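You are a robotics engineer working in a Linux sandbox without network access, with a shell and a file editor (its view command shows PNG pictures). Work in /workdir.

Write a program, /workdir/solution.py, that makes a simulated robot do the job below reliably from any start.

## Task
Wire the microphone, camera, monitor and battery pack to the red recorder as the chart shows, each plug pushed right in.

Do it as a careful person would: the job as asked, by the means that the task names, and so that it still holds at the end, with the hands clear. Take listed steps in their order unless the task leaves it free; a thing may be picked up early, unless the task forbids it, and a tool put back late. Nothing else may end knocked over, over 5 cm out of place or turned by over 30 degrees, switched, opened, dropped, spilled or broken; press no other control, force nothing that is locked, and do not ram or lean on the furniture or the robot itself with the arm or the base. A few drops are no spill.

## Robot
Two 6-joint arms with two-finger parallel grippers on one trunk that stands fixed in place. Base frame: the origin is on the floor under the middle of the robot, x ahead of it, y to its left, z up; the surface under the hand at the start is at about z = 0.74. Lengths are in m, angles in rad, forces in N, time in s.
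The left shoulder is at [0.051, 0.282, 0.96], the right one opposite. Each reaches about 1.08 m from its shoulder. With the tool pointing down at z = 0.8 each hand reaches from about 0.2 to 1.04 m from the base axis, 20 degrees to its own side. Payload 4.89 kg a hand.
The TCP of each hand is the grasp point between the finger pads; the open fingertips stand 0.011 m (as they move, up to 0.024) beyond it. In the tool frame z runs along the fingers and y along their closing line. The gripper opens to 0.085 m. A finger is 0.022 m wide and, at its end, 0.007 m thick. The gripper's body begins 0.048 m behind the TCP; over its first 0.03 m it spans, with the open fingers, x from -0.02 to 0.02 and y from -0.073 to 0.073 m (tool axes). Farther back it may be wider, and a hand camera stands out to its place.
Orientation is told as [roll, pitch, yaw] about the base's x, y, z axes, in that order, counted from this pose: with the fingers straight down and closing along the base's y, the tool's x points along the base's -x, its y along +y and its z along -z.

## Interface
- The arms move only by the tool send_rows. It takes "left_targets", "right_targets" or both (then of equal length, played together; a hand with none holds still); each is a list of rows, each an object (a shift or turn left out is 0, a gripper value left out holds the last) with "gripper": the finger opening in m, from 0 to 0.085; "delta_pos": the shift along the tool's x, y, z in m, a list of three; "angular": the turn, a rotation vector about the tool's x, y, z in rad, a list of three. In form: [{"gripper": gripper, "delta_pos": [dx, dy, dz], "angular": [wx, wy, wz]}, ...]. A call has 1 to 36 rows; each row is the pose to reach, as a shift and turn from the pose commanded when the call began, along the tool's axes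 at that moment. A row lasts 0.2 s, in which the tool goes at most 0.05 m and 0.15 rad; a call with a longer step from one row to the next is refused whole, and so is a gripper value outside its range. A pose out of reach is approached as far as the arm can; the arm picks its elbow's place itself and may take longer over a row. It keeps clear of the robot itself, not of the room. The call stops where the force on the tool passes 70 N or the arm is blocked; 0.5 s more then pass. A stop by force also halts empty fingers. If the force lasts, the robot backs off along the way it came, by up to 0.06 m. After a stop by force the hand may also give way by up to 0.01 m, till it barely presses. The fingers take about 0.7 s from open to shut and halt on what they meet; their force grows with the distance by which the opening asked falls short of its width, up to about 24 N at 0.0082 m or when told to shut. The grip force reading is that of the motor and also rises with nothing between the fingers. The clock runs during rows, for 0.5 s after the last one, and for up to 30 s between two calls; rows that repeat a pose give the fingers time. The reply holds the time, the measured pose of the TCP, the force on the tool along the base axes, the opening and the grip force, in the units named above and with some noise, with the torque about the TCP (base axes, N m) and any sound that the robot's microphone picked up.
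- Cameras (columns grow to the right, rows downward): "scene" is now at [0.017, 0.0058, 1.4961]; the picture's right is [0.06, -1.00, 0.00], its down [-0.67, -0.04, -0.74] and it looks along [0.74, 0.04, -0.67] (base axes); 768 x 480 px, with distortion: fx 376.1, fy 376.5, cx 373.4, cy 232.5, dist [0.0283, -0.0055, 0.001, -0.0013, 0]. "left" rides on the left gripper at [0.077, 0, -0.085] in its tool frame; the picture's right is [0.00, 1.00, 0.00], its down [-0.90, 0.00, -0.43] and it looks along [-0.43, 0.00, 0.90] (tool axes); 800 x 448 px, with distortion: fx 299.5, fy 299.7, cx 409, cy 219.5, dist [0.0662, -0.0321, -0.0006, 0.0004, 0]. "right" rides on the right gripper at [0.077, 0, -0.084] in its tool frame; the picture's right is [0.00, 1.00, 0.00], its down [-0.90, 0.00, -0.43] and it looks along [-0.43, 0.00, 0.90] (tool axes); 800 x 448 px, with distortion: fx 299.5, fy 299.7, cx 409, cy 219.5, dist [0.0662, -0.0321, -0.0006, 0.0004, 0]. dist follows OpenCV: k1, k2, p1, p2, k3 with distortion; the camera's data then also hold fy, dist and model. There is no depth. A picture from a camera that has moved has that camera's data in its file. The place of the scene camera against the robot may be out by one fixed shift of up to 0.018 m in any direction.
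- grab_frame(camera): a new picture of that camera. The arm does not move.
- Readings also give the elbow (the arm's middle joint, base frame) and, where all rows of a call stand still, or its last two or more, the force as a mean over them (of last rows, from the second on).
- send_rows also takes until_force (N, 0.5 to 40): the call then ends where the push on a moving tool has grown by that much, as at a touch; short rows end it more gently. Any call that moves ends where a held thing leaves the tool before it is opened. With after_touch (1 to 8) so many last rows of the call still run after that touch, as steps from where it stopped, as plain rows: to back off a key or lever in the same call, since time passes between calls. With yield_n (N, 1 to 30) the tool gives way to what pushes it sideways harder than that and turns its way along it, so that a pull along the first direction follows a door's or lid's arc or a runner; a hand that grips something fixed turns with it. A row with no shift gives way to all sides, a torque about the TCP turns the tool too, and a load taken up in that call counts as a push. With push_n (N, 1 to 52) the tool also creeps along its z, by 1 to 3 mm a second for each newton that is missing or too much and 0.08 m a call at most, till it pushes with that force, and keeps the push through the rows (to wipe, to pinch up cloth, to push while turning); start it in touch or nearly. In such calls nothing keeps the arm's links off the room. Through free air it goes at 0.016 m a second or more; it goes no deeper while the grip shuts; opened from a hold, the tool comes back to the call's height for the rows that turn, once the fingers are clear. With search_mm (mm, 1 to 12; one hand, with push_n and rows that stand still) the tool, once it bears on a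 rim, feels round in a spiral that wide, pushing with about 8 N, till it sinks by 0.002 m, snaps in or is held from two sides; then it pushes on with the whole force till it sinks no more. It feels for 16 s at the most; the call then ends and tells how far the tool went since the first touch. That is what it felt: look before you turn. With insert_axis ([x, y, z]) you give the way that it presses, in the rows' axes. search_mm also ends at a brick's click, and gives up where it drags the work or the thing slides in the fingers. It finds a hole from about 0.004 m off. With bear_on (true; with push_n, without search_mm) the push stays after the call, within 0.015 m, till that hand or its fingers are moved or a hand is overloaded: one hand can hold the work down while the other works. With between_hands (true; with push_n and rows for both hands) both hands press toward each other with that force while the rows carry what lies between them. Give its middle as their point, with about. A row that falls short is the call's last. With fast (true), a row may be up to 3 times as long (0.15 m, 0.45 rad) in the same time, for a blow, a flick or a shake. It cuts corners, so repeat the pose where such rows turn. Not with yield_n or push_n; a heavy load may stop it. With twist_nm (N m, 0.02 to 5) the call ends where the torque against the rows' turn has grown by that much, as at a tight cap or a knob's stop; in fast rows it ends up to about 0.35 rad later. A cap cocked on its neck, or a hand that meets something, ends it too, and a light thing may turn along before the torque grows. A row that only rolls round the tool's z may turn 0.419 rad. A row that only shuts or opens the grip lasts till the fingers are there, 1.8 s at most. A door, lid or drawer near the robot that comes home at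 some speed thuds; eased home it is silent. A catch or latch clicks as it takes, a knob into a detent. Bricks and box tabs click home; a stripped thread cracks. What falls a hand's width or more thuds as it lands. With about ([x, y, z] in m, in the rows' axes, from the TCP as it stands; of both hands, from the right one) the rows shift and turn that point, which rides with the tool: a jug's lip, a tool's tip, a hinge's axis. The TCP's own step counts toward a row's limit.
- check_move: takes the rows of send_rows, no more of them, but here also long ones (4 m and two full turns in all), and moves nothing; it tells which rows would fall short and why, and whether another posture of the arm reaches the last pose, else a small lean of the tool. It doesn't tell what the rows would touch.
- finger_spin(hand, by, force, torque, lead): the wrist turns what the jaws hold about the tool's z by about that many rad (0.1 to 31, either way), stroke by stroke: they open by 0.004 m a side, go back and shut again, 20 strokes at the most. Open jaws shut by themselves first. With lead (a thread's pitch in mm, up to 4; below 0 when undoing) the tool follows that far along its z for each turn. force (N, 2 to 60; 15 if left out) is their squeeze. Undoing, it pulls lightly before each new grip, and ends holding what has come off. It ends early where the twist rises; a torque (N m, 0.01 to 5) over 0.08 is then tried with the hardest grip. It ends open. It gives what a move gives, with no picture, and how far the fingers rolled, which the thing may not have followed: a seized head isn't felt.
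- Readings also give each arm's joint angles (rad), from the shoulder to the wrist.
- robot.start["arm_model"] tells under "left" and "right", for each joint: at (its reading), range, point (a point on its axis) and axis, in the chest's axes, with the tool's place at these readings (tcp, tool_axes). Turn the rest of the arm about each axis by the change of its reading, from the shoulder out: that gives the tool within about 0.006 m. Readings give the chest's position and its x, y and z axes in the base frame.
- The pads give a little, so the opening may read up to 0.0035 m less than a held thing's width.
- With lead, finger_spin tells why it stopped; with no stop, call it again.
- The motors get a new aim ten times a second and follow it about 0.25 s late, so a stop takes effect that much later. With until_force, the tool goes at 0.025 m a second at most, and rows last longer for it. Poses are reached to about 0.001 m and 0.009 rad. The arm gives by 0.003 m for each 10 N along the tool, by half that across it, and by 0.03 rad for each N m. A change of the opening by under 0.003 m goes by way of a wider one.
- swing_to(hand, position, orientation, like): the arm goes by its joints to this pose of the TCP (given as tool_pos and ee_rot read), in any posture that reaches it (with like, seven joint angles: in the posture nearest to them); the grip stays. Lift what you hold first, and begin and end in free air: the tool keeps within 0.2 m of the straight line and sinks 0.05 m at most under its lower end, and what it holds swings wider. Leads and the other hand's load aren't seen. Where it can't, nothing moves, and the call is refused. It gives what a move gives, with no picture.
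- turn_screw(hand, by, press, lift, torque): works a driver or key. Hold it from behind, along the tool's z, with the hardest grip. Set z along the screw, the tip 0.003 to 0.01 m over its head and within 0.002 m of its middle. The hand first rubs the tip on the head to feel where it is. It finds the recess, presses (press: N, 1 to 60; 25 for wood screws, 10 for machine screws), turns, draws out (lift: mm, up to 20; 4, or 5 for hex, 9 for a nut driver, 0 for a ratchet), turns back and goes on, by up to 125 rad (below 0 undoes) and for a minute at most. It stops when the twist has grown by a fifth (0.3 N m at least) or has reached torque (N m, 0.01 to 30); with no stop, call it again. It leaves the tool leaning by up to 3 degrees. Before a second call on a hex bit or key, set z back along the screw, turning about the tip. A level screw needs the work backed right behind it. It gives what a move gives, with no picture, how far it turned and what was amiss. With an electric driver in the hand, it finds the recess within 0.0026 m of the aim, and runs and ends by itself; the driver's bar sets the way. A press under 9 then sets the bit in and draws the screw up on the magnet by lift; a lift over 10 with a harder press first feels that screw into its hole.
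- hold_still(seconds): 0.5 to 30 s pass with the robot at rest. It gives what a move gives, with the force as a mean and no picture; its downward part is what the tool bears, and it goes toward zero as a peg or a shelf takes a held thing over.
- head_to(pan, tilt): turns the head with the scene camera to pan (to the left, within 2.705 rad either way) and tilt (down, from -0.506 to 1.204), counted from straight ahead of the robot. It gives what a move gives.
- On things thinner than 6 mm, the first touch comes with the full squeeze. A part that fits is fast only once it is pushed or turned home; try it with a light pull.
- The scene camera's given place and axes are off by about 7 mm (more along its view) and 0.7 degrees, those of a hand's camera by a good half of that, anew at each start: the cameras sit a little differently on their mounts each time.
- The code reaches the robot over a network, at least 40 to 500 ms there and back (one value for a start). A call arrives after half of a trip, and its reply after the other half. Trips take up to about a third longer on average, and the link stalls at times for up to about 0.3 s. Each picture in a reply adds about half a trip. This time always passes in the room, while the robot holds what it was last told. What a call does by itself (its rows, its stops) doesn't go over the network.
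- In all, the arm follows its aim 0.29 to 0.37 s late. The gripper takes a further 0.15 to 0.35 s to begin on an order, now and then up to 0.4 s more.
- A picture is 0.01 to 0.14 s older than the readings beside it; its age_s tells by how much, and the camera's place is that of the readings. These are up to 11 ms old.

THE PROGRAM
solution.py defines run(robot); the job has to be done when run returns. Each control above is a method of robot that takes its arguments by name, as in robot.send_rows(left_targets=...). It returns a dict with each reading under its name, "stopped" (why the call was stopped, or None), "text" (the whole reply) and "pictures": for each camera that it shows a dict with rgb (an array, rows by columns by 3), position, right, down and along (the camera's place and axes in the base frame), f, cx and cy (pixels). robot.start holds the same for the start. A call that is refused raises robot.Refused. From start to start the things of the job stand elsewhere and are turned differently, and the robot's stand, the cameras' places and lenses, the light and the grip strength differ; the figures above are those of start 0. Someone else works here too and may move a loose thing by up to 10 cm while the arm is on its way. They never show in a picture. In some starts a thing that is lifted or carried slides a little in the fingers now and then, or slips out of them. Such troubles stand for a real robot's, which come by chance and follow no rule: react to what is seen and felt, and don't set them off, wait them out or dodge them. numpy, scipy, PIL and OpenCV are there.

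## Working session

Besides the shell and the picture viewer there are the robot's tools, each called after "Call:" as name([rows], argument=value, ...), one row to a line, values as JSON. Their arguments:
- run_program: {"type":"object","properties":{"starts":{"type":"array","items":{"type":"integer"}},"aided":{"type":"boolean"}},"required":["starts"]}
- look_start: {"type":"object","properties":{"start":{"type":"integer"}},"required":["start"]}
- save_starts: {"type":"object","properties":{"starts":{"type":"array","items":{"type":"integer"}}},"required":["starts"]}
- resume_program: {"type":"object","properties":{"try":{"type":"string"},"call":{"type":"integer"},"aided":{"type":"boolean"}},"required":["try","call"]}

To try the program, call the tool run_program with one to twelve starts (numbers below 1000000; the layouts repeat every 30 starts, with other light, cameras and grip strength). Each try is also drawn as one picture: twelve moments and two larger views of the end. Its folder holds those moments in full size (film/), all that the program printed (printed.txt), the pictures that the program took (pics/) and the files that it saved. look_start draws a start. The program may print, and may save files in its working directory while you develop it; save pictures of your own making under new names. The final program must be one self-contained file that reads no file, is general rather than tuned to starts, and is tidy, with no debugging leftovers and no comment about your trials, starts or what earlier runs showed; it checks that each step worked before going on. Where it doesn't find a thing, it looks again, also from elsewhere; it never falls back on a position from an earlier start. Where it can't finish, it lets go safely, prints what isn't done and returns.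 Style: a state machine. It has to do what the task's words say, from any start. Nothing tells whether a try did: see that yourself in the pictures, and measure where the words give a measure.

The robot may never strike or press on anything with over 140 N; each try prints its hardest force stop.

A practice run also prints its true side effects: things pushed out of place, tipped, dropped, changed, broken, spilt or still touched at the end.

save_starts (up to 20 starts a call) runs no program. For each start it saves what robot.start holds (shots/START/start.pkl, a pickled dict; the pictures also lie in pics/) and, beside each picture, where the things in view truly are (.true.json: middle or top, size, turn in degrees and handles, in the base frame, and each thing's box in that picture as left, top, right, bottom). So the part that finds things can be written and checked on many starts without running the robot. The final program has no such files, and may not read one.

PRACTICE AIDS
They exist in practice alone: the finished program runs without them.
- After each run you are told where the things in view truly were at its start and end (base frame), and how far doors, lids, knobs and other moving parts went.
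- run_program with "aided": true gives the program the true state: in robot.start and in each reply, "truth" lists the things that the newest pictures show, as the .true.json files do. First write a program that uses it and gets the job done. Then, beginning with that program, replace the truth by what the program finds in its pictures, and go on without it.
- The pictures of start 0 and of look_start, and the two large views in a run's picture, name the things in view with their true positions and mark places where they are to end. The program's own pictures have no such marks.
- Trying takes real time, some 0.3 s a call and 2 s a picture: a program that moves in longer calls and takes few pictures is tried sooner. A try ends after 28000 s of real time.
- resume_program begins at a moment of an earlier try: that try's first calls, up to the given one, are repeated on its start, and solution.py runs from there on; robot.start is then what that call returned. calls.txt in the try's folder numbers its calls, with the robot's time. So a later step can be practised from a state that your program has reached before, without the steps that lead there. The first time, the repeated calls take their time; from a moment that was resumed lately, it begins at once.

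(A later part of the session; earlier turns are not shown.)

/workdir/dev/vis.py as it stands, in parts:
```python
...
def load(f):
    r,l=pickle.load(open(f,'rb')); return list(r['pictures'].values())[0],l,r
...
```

```bash
cd /workdir; ls; ls dev runs; wc -l dev/*.py; cat dev/base.py
```

```text
dev
pics
runs
shots
solution.py
start0
view
dev:
base.py
cal.py
cal6.pkl
ex.py
kin0.py
mkcal.py
mont.py
show.sh
sv.py
t1.py
t2.py
t3.py
t4.py
t5.py
t6.py
tab.py
tab.txt
vis.py

runs:
002_start1
004_start0
005_start11
006_start0
006_start11
006_start20
006_start22
006_start3
006_start8
007_start3
008_start20
009_start2
010_start2
011_start30
011_start31
011_start32
011_start33
011_start34
011_start35
011_start36
011_start37
011_start38
011_start39
011_start40
011_start41
   77 dev/base.py
   63 dev/cal.py
   51 dev/ex.py
   17 dev/kin0.py
   15 dev/mkcal.py
   11 dev/mont.py
    8 dev/sv.py
    9 dev/t1.py
   14 dev/t2.py
   20 dev/t3.py
   16 dev/t4.py
    9 dev/t5.py
   13 dev/t6.py
   11 dev/tab.py
   30 dev/vis.py
  364 total
import time, pickle
import numpy as np
from scipy.spatial.transform import Rotation as Rot
R0 = np.diag([-1.0, 1.0, -1.0])
def unit(v):
    v=np.asarray(v,float); return v/np.linalg.norm(v)
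def rpy2R(r): return Rot.from_euler('xyz', r).as_matrix() @ R0
def R2rpy(R): return Rot.from_matrix(R @ R0.T).as_euler('xyz')
def frame(z,x):
    z=unit(z); x=np.asarray(x,float); x=unit(x-z*(x@z)); return np.column_stack([x,np.cross(z,x),z])
class Bot:
    def __init__(s,robot):
        s.r=robot; s.last=robot.start; s.n=0
        s.cmd={h:s.pose(h) for h in ('left','right')}
    def pose(s,h): return np.array(s.last[h+'_tool_pos']), rpy2R(s.last[h+'_ee_rot'])
    def call(s,name,**kw):
        t=time.time(); r=getattr(s.r,name)(**kw)
        if 'left_tool_pos' in r: s.last=r
        s.dt=time.time()-t
        return r
    def move(s,h,p=None,R=None,g=None,step=0.04,**kw):
        p0,Ra=s.cmd[h]
        p=p0 if p is None else np.asarray(p,float); R=Ra if R is None else R
        w=Rot.from_matrix(Ra.T@R).as_rotvec(); d=p-p0
        n=int(max(1,np.ceil(np.linalg.norm(d)/step),np.ceil(np.linalg.norm(w)/0.14)))
        k=0
        while k<n:
            m=min(n,k+36); pc,Rc=s.cmd[h]; rows=[]
            for i in range(k+1,m+1):
                pi=p0+d*i/n; Ri=Ra@Rot.from_rotvec(w*i/n).as_matrix()
                row=dict(delta_pos=(Rc.T@(pi-pc)).tolist(),angular=Rot.from_matrix(Rc.T@Ri).as_rotvec().tolist())
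                if g is not None: row['gripper']=g
                rows.append(row)
            r=s.call('send_rows',**{h+'_targets':rows},**kw)
            s.cmd[h]=(pi,Ri); k=m
            pm,Rm=s.pose(h)
            if r['stopped'] or np.linalg.norm(pm-pi)>0.004:
                print('STOP',h,r['stopped'],pm,pi); s.cmd[h]=(pm,Rm); break
        return r
    def snap(s,cam,name):
        r=s.call('grab_frame',camera=cam)
        pickle.dump((r,s.last),open(f'{name}.pkl','wb'))
        return r
MIR=np.diag([1.,-1.,1.])
BASE=np.array([0.06,0.42,0.96])
def ik(h,p,R):
    p=np.asarray(p,float)
    if h=='right': p=MIR@p; R=MIR@R@MIR
    w=p-0.242*R[:,2]-BASE
    r=np.hypot(w[0],w[1]); phi=np.arctan2(w[1],w[0])+np.arcsin(0.134/r)
    Z=Rot.from_euler('z',phi).as_matrix(); Rs=Z.T@R; ws=Z.T@w; z=Rs[:,2]
    q5=np.arccos(-z[1]); psi=np.arctan2(-z[0],-z[2])
    x,zz=ws[0]-0.1*np.cos(psi),ws[2]+0.1*np.sin(psi)
    c=(x*x+zz*zz-0.425**2-0.392**2)/(2*0.425*0.392)
    if abs(c)>1: return None
    q3=np.arccos(c); q1=np.arctan2(x,zz)-np.arctan2(0.392*np.sin(q3),0.425+0.392*np.cos(q3))
    tx=(Rot.from_euler('y',psi)*Rot.from_euler('x',q5)).as_matrix().T@Rs[:,0]
    q6=np.arctan2(tx[2],-tx[0])
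    return np.array([-phi,q1,0,q3,q1+q3-psi,q5,q6])
CAM=np.array([0.077,0,-0.085]); CA=np.arctan2(0.43,0.90)
def campose(eye,tgt,down):
    a=unit(np.asarray(tgt,float)-eye); d=np.asarray(down,float); d=unit(d-a*(d@a))
    z=np.cos(CA)*a-np.sin(CA)*d; x=-np.sin(CA)*a-np.cos(CA)*d
    R=frame(z,x); return np.asarray(eye,float)-R@CAM,R
def move2(b,T,g=None,still=2):
    n=1; rows={}
    for h,(p,R) in T.items():
        p0,Ra=b.cmd[h]; n=max(n,int(np.ceil(np.linalg.norm(np.asarray(p)-p0)/0.045)),int(np.ceil(Rot.from_matrix(Ra.T@R).magnitude()/0.14)))
    for h,(p,R) in T.items():
        p0,Ra=b.cmd[h]; w=Rot.from_matrix(Ra.T@R).as_rotvec(); d=Ra.T@(np.asarray(p)-p0)
        rows[h+'_targets']=[dict(delta_pos=(d*min(i,n)/n).tolist(),angular=(w*min(i,n)/n).tolist(),**({} if g is None else dict(gripper=g))) for i in range(1,n+1+still)]
    r=b.call('send_rows',**rows)
    for h,(p,R) in T.items():
        b.cmd[h]=(np.asarray(p,float),R); pm,Rm=b.pose(h)
        if r['stopped'] or np.linalg.norm(pm-p)>0.004: print('STOP',h,r['stopped'],pm,p); b.cmd[h]=(pm,Rm)
    return r
def E(x,y,z): return Rot.from_euler('zxy',[z,x,y],degrees=True).as_matrix()@R0
```

```bash
cd /workdir; cat dev/ex.py dev/sv.py dev/vis.py dev/cal.py dev/mkcal.py dev/show.sh dev/mont.py
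```

```text
np.set_printoptions(precision=4,suppress=True,linewidth=160)
UP=np.array([0,0,1.])
SOCK={'MIC':('recorder',-.069,-.028,.7855),'CAMERA':('recorder',-.023,-.028,.7855),'POWER':('recorder',.023,-.028,.7855),'SCREEN':('recorder',.069,-.028,.7855),
 'cam':('camera',.013,.009,.8195),'bat':('battery pack',0,-.026,.8015),'mic':('microphone',0,-.036,.7675),'mon':('monitor',0,-.037,.7675)}
class X:
    def __init__(s,robot): s.r=robot; s.last=robot.start; s.T={}; s.note(robot.start)
    def note(s,r):
        for t in r.get('truth',[]):
            if 'plug' not in t['name']: s.T[t['name']]=t
        s.truth=r.get('truth',[])
    def pose(s,h): return np.array(s.last[h+'_tool_pos']), rpy2R(s.last[h+'_ee_rot'])
    def call(s,name,**kw):
        r=getattr(s.r,name)(**kw); s.note(r)
        if 'left_tool_pos' in r: s.last=r
        return r
    def go(s,h,p=None,R=None,g=None,step=0.04,fine=False,still=0,**kw):
        p0,Ra=s.pose(h); p=p0 if p is None else np.asarray(p,float); R=Ra if R is None else R
        w=Rot.from_matrix(Ra.T@R).as_rotvec(); d=Ra.T@(p-p0)
        n=int(max(1,np.ceil(np.linalg.norm(d)/step),np.ceil(np.linalg.norm(w)/0.14)))
        r=s.call('send_rows',**{h+'_targets':[dict(delta_pos=(d*min(i,n)/n).tolist(),angular=(w*min(i,n)/n).tolist(),**({} if g is None else dict(gripper=g))) for i in range(1,n+1+still)]},**kw)
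        e=s.pose(h)[0]-p
        if r['stopped'] or np.linalg.norm(e)>0.006: print('STOP',h,r['stopped'],e,r[h+'_ft_force'])
        elif fine and np.linalg.norm(e)>0.0005: return s.go(h,p,R,still=1)
        return r
    def grip(s,h,g):
        r=s.call('send_rows',**{h+'_targets':[dict(gripper=g)]}); print('grip',r[h+'_gripper_width'],r[h+'_grasp_force'],r[h+'_ft_force']); return r
    def snap(s,cam,name):
        r=s.call('grab_frame',camera=cam); pickle.dump((r,s.last),open(f'{name}.pkl','wb')); return r
    def socket(s,n):
        d,u,v,z=SOCK[n]; t=s.T[d]; a=np.radians(t['yaw']); eu=np.array([np.cos(a),np.sin(a),0]); ev=np.cross(UP,eu)
        return np.array([*t['centre'][:2],z])+u*eu+v*ev,eu,ev
    def pick(s,h,B,a,th,side,w,tag):
        th=np.radians(th); z=a*np.cos(th)-UP*np.sin(th); R=frame(z,side*a)
        F=np.array([B[0],B[1],0.741+0.011*np.cos(th)])+0.002*a; p=F-0.0235*z
        print('ik',ik(h,p,R))
        s.go(h,p+[0,0,0.2],R,g=w+0.014); s.go(h,p+[0,0,0.04],R,fine=True); s.snap(h,tag+'0'); s.go(h,p+[0,0,0.006],R,fine=True)
        s.go(h,p,R,step=0.003,until_force=4); print('at',s.pose(h)[0]-p); s.grip(h,0); s.snap(h,tag+'1')
        pm,Rm=s.pose(h); s.hold=(Rm.T@(B-pm),Rm.T@a)
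        r=s.go(h,p+[0,0,0.15],R,step=0.02,still=2); print('lift',r[h+'_gripper_width'],r[h+'_ft_force']); s.snap(h,tag+'2')
    def inspose(s,h,S,lean,tiplen):
        Bt,at=s.hold; zt=np.array([0,0,1.]); lt=unit(at*at[2]-zt)
        R=np.column_stack([-UP,lean,np.cross(-UP,lean)])@np.column_stack([at,lt,np.cross(at,lt)]).T
        return S+UP*(0.015+tiplen)-R@Bt,R
    def insert(s,h,p,R,tag,obs=None,push=15,search=4):
        s.go(h,p+UP*0.05,R); s.go(h,p+UP*0.004,R,fine=True); s.snap(h,tag+'3')
        if obs: s.snap(obs,tag+'4')
        r=s.call('send_rows',**{h+'_targets':[{}]*5},push_n=push,search_mm=search,insert_axis=(R.T@-UP).tolist())
        print({k:v for k,v in r.items() if k not in('text','truth','pictures') and not k.startswith(('left' if h=='right' else 'right','chest','head'))})
        print('depth',s.pose(h)[0]-p); s.snap(h,tag+'5')
        if obs: s.snap(obs,tag+'6')
        print([t for t in s.truth if 'plug' in t['name'] and t['tilt'] not in range(80,100)])
VIEWS=[([0.68,0.28,1.02],E(0,0,0)),([0.78,0.20,1.0],E(0,0,75)),([0.80,0.14,1.0],E(-25,0,0)),([0.87,0.24,1.0],E(0,-25,-35)),([0.82,0.32,1.0],E(0,0,-80)),([0.66,0.32,1.0],E(0,22,-20))]
def run(robot):
    b=Bot(robot); t0=time.time()
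    for i,(p,R) in enumerate(VIEWS):
        p=np.array(p); b.cmd={h:b.pose(h) for h in ('left','right')}
        move2(b,{'left':(p,R),'right':(MIR@p,MIR@R@MIR)},g=0.0,still=1)
        b.snap('left',f'L{i}'); b.snap('right',f'R{i}')
    print('T %.0f %.0f'%(t0%10000,time.time()%10000))
import cv2,pickle,json,numpy as np
def proj(pic,P):
    P=np.asarray(P,float); d=P-pic['position']
    z=d@pic['along']; x=d@pic['right']/z; y=d@pic['down']/z
    k1,k2,p1,p2,k3=pic['dist']; r2=x*x+y*y; g=1+r2*(k1+r2*(k2+r2*k3))
    u=x*g+2*p1*x*y+p2*(r2+2*x*x); v=y*g+p1*(r2+2*y*y)+2*p2*x*y
    return np.stack([pic['f']*u+pic['cx'],pic['fy']*v+pic['cy']],-1)
def ray(pic,uv):
    K=np.array([[pic['f'],0,pic['cx']],[0,pic['fy'],pic['cy']],[0,0,1]])
    n=cv2.undistortPoints(np.asarray(uv,float).reshape(-1,1,2),K,np.asarray(pic['dist'],float)).reshape(-1,2)
    return n[:,:1]*pic['right']+n[:,1:]*pic['down']+pic['along']
def onz(pic,uv,z):
    r=ray(pic,uv); return pic['position']+r*((z-pic['position'][2])/r[:,2:])
def rect(pic,o,eu,ev,u0,u1,v0,v1,res,grid=None,gain=1):
    u=np.arange(u0,u1,res); v=np.arange(v0,v1,res)
    P=np.asarray(o)+u[None,:,None]*np.asarray(eu)+v[:,None,None]*np.asarray(ev)
    m=proj(pic,P).astype(np.float32)
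    im=cv2.remap(pic['rgb'][...,::-1],m[...,0],m[...,1],cv2.INTER_CUBIC)
    if gain!=1: im=(255*(im/255.)**(1/gain)).astype(np.uint8)
    if grid:
        for a in np.arange(np.ceil(u0/grid)*grid,u1,grid):
            x=int(round((a-u0)/res)); im[::4,min(x,im.shape[1]-1)]=(0,255,0); cv2.putText(im,'%d'%round(a*1000),(x+2,12),0,0.4,(0,255,255),1)
        for a in np.arange(np.ceil(v0/grid)*grid,v1,grid):
            x=int(round((a-v0)/res)); im[min(x,im.shape[0]-1),::4]=(0,255,0); cv2.putText(im,'%d'%round(a*1000),(2,x-2),0,0.4,(0,255,255),1)
    return im
def load(f):
    r,l=pickle.load(open(f,'rb')); return list(r['pictures'].values())[0],l,r
def loadpng(f):
    p=json.load(open(f[:-4]+'.json')); p={k:(np.array(v) if isinstance(v,list) else v) for k,v in p.items()}
    p['rgb']=cv2.imread(f)[...,::-1].copy(); return p
import sys,time; sys.path.insert(0,'dev')
from vis import *
from scipy.optimize import least_squares
exec(open('dev/base.py').read())
np.set_printoptions(precision=2,suppress=True,linewidth=160)
def feats(pic):
    g=cv2.cvtColor(pic['rgb'],cv2.COLOR_RGB2GRAY)
    g=cv2.createCLAHE(2.0,(8,4)).apply(g)
    k,d=cv2.SIFT_create(1500,contrastThreshold=0.02,enable_precise_upscale=True).detectAndCompute(g,None)
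    uv=np.array([p.pt for p in k])
    K=np.array([[pic['f'],0,pic['cx']],[0,pic['fy'],pic['cy']],[0,0,1]])
    n=cv2.undistortPoints(uv.reshape(-1,1,2),K,np.asarray(pic['dist'],float)).reshape(-1,2)
    d=np.sqrt(d/d.sum(1,keepdims=True))
    return np.column_stack([n,np.ones(len(n))]),d
def calib(views,mode,intr=False,verbose=True):
    F=[feats(v[1]) for v in views]
    bf=cv2.BFMatcher()
    I=[];J=[];A=[];B=[]
    for i in range(len(views)):
        for j in range(i):
            for m,n in bf.knnMatch(F[i][1],F[j][1],k=2):
                if m.distance<0.75*n.distance: I.append(i);J.append(j);A.append(F[i][0][m.queryIdx]);B.append(F[j][0][m.trainIdx])
    I,J,A,B=map(np.array,(I,J,A,B))
    def cams(x):
        P=[];C=[]
        for h,pic,p,R in views:
            k=0 if h=='left' else 6
            Cg=np.column_stack([pic['right'],pic['down'],pic['along']])
            if mode=='pic': P.append(pic['position']+R@x[k:k+3]+(x[12:15] if k else 0))
            else: P.append(p+R@(CAM+x[k:k+3])+(x[12:15] if k else 0))
            C.append(Cg@Rot.from_rotvec(x[k+3:k+6]).as_matrix())
        return np.array(P),np.array(C)
    def res(x,sel):
        P,C=cams(x)
        a0,b0=A[sel].copy(),B[sel].copy()
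        if intr:
            for q in (a0,b0): q[:,:2]=q[:,:2]*(1+x[15])+x[16:18]
        a=np.einsum('nij,nj->ni',C[I[sel]],a0); b=np.einsum('nij,nj->ni',C[J[sel]],b0); t=P[J[sel]]-P[I[sel]]
        e=np.sum(np.cross(a,b)*t,1)
        ga=np.einsum('nji,nj->ni',C[I[sel]],np.cross(b,t))[:,:2]; gb=np.einsum('nji,nj->ni',C[J[sel]],np.cross(t,a))[:,:2]
        return 300*e/np.sqrt((ga**2).sum(1)+(gb**2).sum(1))
    x=np.zeros(18)
    P,C=cams(x); a=np.einsum('nij,nj->ni',C[I],A); b=np.einsum('nij,nj->ni',C[J],B); t=P[J]-P[I]
    n=np.cross(a,b); da=np.sum(np.cross(t,b)*n,1)/(n*n).sum(1); X=P[I]+a*da[:,None]
    ok=(da>0.15)&(X[:,2]<0.97)&(X[:,2]>-0.2)
    for th in (12,3,1.2):
        sel=ok&(np.abs(res(x,slice(None)))<th)
        pr=np.array([.005]*3+[.01]*3+[.005]*3+[.01]*3+[.002]*3+[.02]*3)
        r=least_squares(lambda x:np.concatenate([res(x,sel),0.3*x/pr]),x,loss='soft_l1',f_scale=0.3,x_scale=pr); x=r.x
    e=res(x,sel); cov=np.linalg.inv(r.jac.T@r.jac)*0.3**2
    if verbose: print(mode,len(I),sel.sum(),'med',np.median(np.abs(e)).round(3),x[:(18 if intr else 15)]*1e3); 
    if verbose>1: print('    sd',np.sqrt(np.diag(cov))*1e3)
    return x,cams(x)
def getviews(s,d='006'):
    V=[]
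    for h in ('left','right'):
        for i in range(6):
            pic,l,r=load(f'runs/{d}_start{s}/{h[0].upper()}{i}.pkl'); V.append((h,pic,np.array(l[h+'_tool_pos']),rpy2R(l[h+'_ee_rot'])))
    return V
if __name__=='__main__':
  for s in (0,3,8,11,20,22):
    V=getviews(s); t=time.time(); print(s)
    calib(V,'pic',verbose=2); calib(V,'tool'); calib(V,'pic',True)
from cal import *
def calibrated(s,d='006'):
    V=getviews(s,d)
    for v in V: v[1]['cx']-=0.5; v[1]['cy']-=0.5
    x,(P,C)=calib(V,'pic')
    out=[]
    for v,p,c in zip(V,P,C):
        q=dict(v[1]); q['position']=p-x[12:15]/2; q['right'],q['down'],q['along']=c.T; q['hand']=v[0]; q['tool']=(v[2],v[3]); out.append(q)
    T={}
    for h in 'LR':
        for i in range(6):
            for t in load(f'runs/{d}_start{s}/{h}{i}.pkl')[2]['truth']: T[(t['name'],tuple(t['centre']))]=t
    return out,list(T.values())
if __name__=='__main__':
    pickle.dump({s:calibrated(s) for s in (0,3,8,11,20,22)},open('dev/cal6.pkl','wb'))
#!/bin/bash
# usage: show.sh cols name1 name2 ... (pkl names from the last run)
d=${RUN:-$(ls -d /workdir/runs/* | tail -1)}; c=$1; shift
python3 - "$d" "$c" "$@" <<'P'
import sys; sys.path.insert(0,'/workdir/dev')
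from vis import *; from mont import mont
ims=[]
for n in sys.argv[3:]:
    p=load(f'{sys.argv[1]}/{n}.pkl')[0]; im=p['rgb'][...,::-1]
    im=(255*(im/255.)**0.7).astype(np.uint8)
    if im.shape[0]==480: im=cv2.resize(im[110:334,190:590],None,fx=2,fy=2,interpolation=cv2.INTER_CUBIC)
    im=np.ascontiguousarray(im); cv2.putText(im,n,(5,20),0,0.6,(0,255,0),1); ims.append(im)
mont(ims,int(sys.argv[2]),'/workdir/view/a.png')
P
import cv2,sys,numpy as np
def mont(ims,cols,out):
    h=max(i.shape[0] for i in ims); w=max(i.shape[1] for i in ims)
    ims=[cv2.copyMakeBorder(i,0,h-i.shape[0],0,w-i.shape[1],cv2.BORDER_CONSTANT) for i in ims]
    while len(ims)%cols: ims.append(np.zeros_like(ims[0]))
    cv2.imwrite(out,np.vstack([np.hstack(ims[i:i+cols]) for i in range(0,len(ims),cols)]))
if __name__=='__main__':
    ims=[]
    for f in sys.argv[3:]:
        im=cv2.imread(f); cv2.putText(im,f.split('/')[-1],(5,20),0,0.6,(0,255,0),1); ims.append(im)
    mont(ims,int(sys.argv[2]),sys.argv[1])
```

View /workdir/start0/pics/000_scene.png

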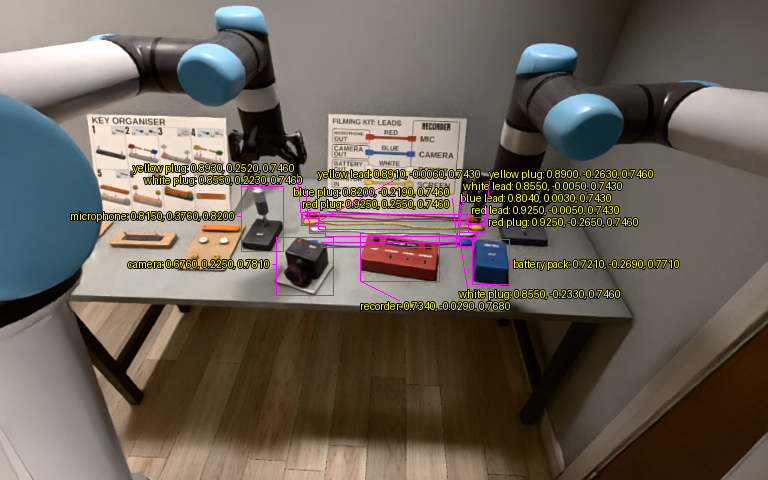

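```bash
cd /workdir; RUN=runs/011_start32 dev/show.sh 2 L0 R0 L2 R2 L3 R3; head -c 2500 dev/tab.txt; python3 - <<'P'
import pickle
r,l=pickle.load(open('/workdir/runs/011_start32/L0.pkl','rb'))
for t in r['truth']: print(t)
P
```

```text
start 0
    battery pack [0.721, -0.269, 0.771] [0.08, 0.104, 0.062] -97.0 0 [0.74, 0.802]
    blue plug [0.82, -0.219, 0.746] [0.021, 0.013, 0.049] 4.0 90 [0.74, 0.753]
    blue plug [0.789, 0.225, 0.746] [0.021, 0.013, 0.049] 4.0 90 [0.74, 0.753]
    camera [0.676, 0.225, 0.781] [0.116, 0.11, 0.082] -109.0 0 [0.74, 0.822]
    microphone [0.815, 0.376, 0.82] [0.084, 0.11, 0.16] -97.0 0 [0.74, 0.9]
    recorder [0.734, -0.029, 0.768] [0.2, 0.104, 0.054] -99.0 1 [0.74, 0.795]
    red plug [0.925, -0.265, 0.746] [0.013, 0.013, 0.054] 0.0 90 [0.74, 0.753]
    red plug [0.925, 0.255, 0.746] [0.013, 0.013, 0.054] 0.0 90 [0.74, 0.753]
    white plug [0.855, -0.233, 0.746] [0.013, 0.013, 0.05] 0.0 90 [0.74, 0.753]
    white plug [0.855, 0.223, 0.746] [0.013, 0.013, 0.05] 0.0 90 [0.74, 0.753]
    yellow plug [0.89, -0.263, 0.746] [0.021, 0.013, 0.049] 0.0 90 [0.74, 0.753]
    yellow plug [0.893, 0.252, 0.746] [0.021, 0.013, 0.049] 0.0 90 [0.74, 0.753]
start 1
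    blue plug [0.804, -0.28, 0.746] [0.021, 0.013, 0.049] -2.0 90 [0.74, 0.753]
    blue plug [0.819, 0.165, 0.746] [0.021, 0.013, 0.049] -2.0 90 [0.74, 0.753]
    camera [0.709, 0.207, 0.781] [0.116, 0.11, 0.082] -81.0 0 [0.74, 0.822]
    microphone [0.79, 0.361, 0.82] [0.084, 0.11, 0.16] -85.0 0 [0.74, 0.9]
    red plug [0.925, -0.265, 0.746] [0.013, 0.013, 0.054] 0.0 90 [0.74, 0.753]
    red plug [0.925, 0.255, 0.746] [0.013, 0.013, 0.054] 0.0 90 [0.74, 0.753]
    thumb nut [0.715, 0.48, 0.753] [0.018, 0.018, 0.01] -90.0 0 [0.748, 0.758]
    white plug [0.849, -0.274, 0.746] [0.013, 0.013, 0.05] -1.0 90 [0.74, 0.753]
    white plug [0.856, 0.181, 0.746] [0.013, 0.013, 0.05] -1.0 90 [0.74, 0.753]
    white spacer [0.78, 0.48, 0.757] [0.02, 0.02, 0.003] -90.0 0 [0.756, 0.759]
    yellow plug [0.89, -0.272, 0.746] [0.021, 0.013, 0.049] 0.0 90 [0.74, 0.753]
    yellow plug [0.89, 0.242, 0.746] [0.021, 0.013, 0.049] 0.0 90 [0.74, 0.753]
start 2
    battery pack [0.727, -0.373, 0.771] [0.08, 0.104, 0.062] -85.0 0 [0.74, 0.802]
    blue plug [0.81, -0.353, 0.746] [0.021, 0.013, 0.049] -1.0 90 [0.74, 0.753]
    blue plug [0.817, 0.092, 0.746] [0.021, 0.013, 0.049] -1.0 90 [0.74, 0.753]
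    camera [0.706, 0.127, 0.781] [0.116, 0.11, 0.082] -115.0 0 [0.74, 0.822]
    microphone [0.86, 0.257, 0.82] [0.084, 0.11, 0.16] -98.0 0 [0.74, 0.9]
    red plug [0.993, -0.373, 0.746] [0.013, 0.013, 0.054] 5.0 90 [0.74, 0.753]
    red plug [0.942, 0.143, 0.746] [0.013, 0.013, 0.054] -1.0 90 [0.74, 0.753]
    thumb nut [0.715, 0.{'name': 'red lead', 'centre': [0.969, -0.114, 0.745], 'corners': [[0.942, 0.118, 0.747], [0.942, 0.118, 0.747], [0.991, -0.348, 0.747], [0.991, -0.348, 0.747]], 'top_z': 0.747}
{'name': 'red plug', 'centre': [0.942, 0.143, 0.746], 'size': [0.013, 0.013, 0.054], 'yaw': -1.0, 'tilt': 90, 'foot_top_z': [0.74, 0.753]}
{'name': 'red plug', 'centre': [0.993, -0.373, 0.746], 'size': [0.013, 0.013, 0.054], 'yaw': 5.0, 'tilt': 90, 'foot_top_z': [0.74, 0.753]}
{'name': 'blue lead', 'centre': [0.814, -0.131, 0.743], 'corners': [[0.817, 0.069, 0.746], [0.817, 0.069, 0.746], [0.811, -0.331, 0.746], [0.811, -0.331, 0.746]], 'top_z': 0.746}
{'name': 'blue plug', 'centre': [0.817, 0.092, 0.746], 'size': [0.021, 0.013, 0.049], 'yaw': -1.0, 'tilt': 90, 'foot_top_z': [0.74, 0.753]}
{'name': 'blue plug', 'centre': [0.81, -0.353, 0.746], 'size': [0.021, 0.013, 0.049], 'yaw': -1.0, 'tilt': 90, 'foot_top_z': [0.74, 0.753]}
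{'name': 'white lead', 'centre': [0.855, -0.105, 0.743], 'corners': [[0.855, 0.1, 0.746], [0.855, 0.1, 0.746], [0.855, -0.31, 0.746], [0.855, -0.31, 0.746]], 'top_z': 0.746}
{'name': 'white plug', 'centre': [0.855, 0.123, 0.746], 'size': [0.013, 0.013, 0.05], 'yaw': 0.0, 'tilt': 90, 'foot_top_z': [0.74, 0.753]}
{'name': 'white plug', 'centre': [0.855, -0.333, 0.746], 'size': [0.013, 0.013, 0.05], 'yaw': 0.0, 'tilt': 90, 'foot_top_z': [0.74, 0.753]}
{'name': 'yellow lead', 'centre': [0.887, -0.13, 0.743], 'corners': [[0.889, 0.105, 0.746], [0.889, 0.105, 0.746], [0.887, -0.365, 0.746], [0.887, -0.365, 0.746]], 'top_z': 0.746}
{'name': 'yellow plug', 'centre': [0.889, 0.128, 0.746], 'size': [0.021, 0.013, 0.049], 'yaw': 0.0, 'tilt': 90, 'foot_top_z': [0.74, 0.753]}
{'name': 'yellow plug', 'centre': [0.887, -0.387, 0.746], 'size': [0.021, 0.013, 0.049], 'yaw': 0.0, 'tilt': 90, 'foot_top_z': [0.74, 0.753]}
{'name': 'battery pack', 'centre': [0.727, -0.373, 0.771], 'size': [0.08, 0.104, 0.062], 'yaw': -85.0, 'tilt': 0, 'foot_top_z': [0.74, 0.802]}
{'name': 'thumb nut', 'centre': [0.715, 0.38, 0.753], 'size': [0.018, 0.018, 0.01], 'yaw': -90.0, 'tilt': 0, 'foot_top_z': [0.748, 0.758]}
{'name': 'camera', 'centre': [0.706, 0.127, 0.781], 'size': [0.116, 0.11, 0.082], 'yaw': -115.0, 'tilt': 0, 'foot_top_z': [0.74, 0.822]}
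{'name': 'white spacer', 'centre': [0.78, 0.38, 0.757], 'size': [0.02, 0.02, 0.003], 'yaw': -90.0, 'tilt': 0, 'foot_top_z': [0.756, 0.759]}
```

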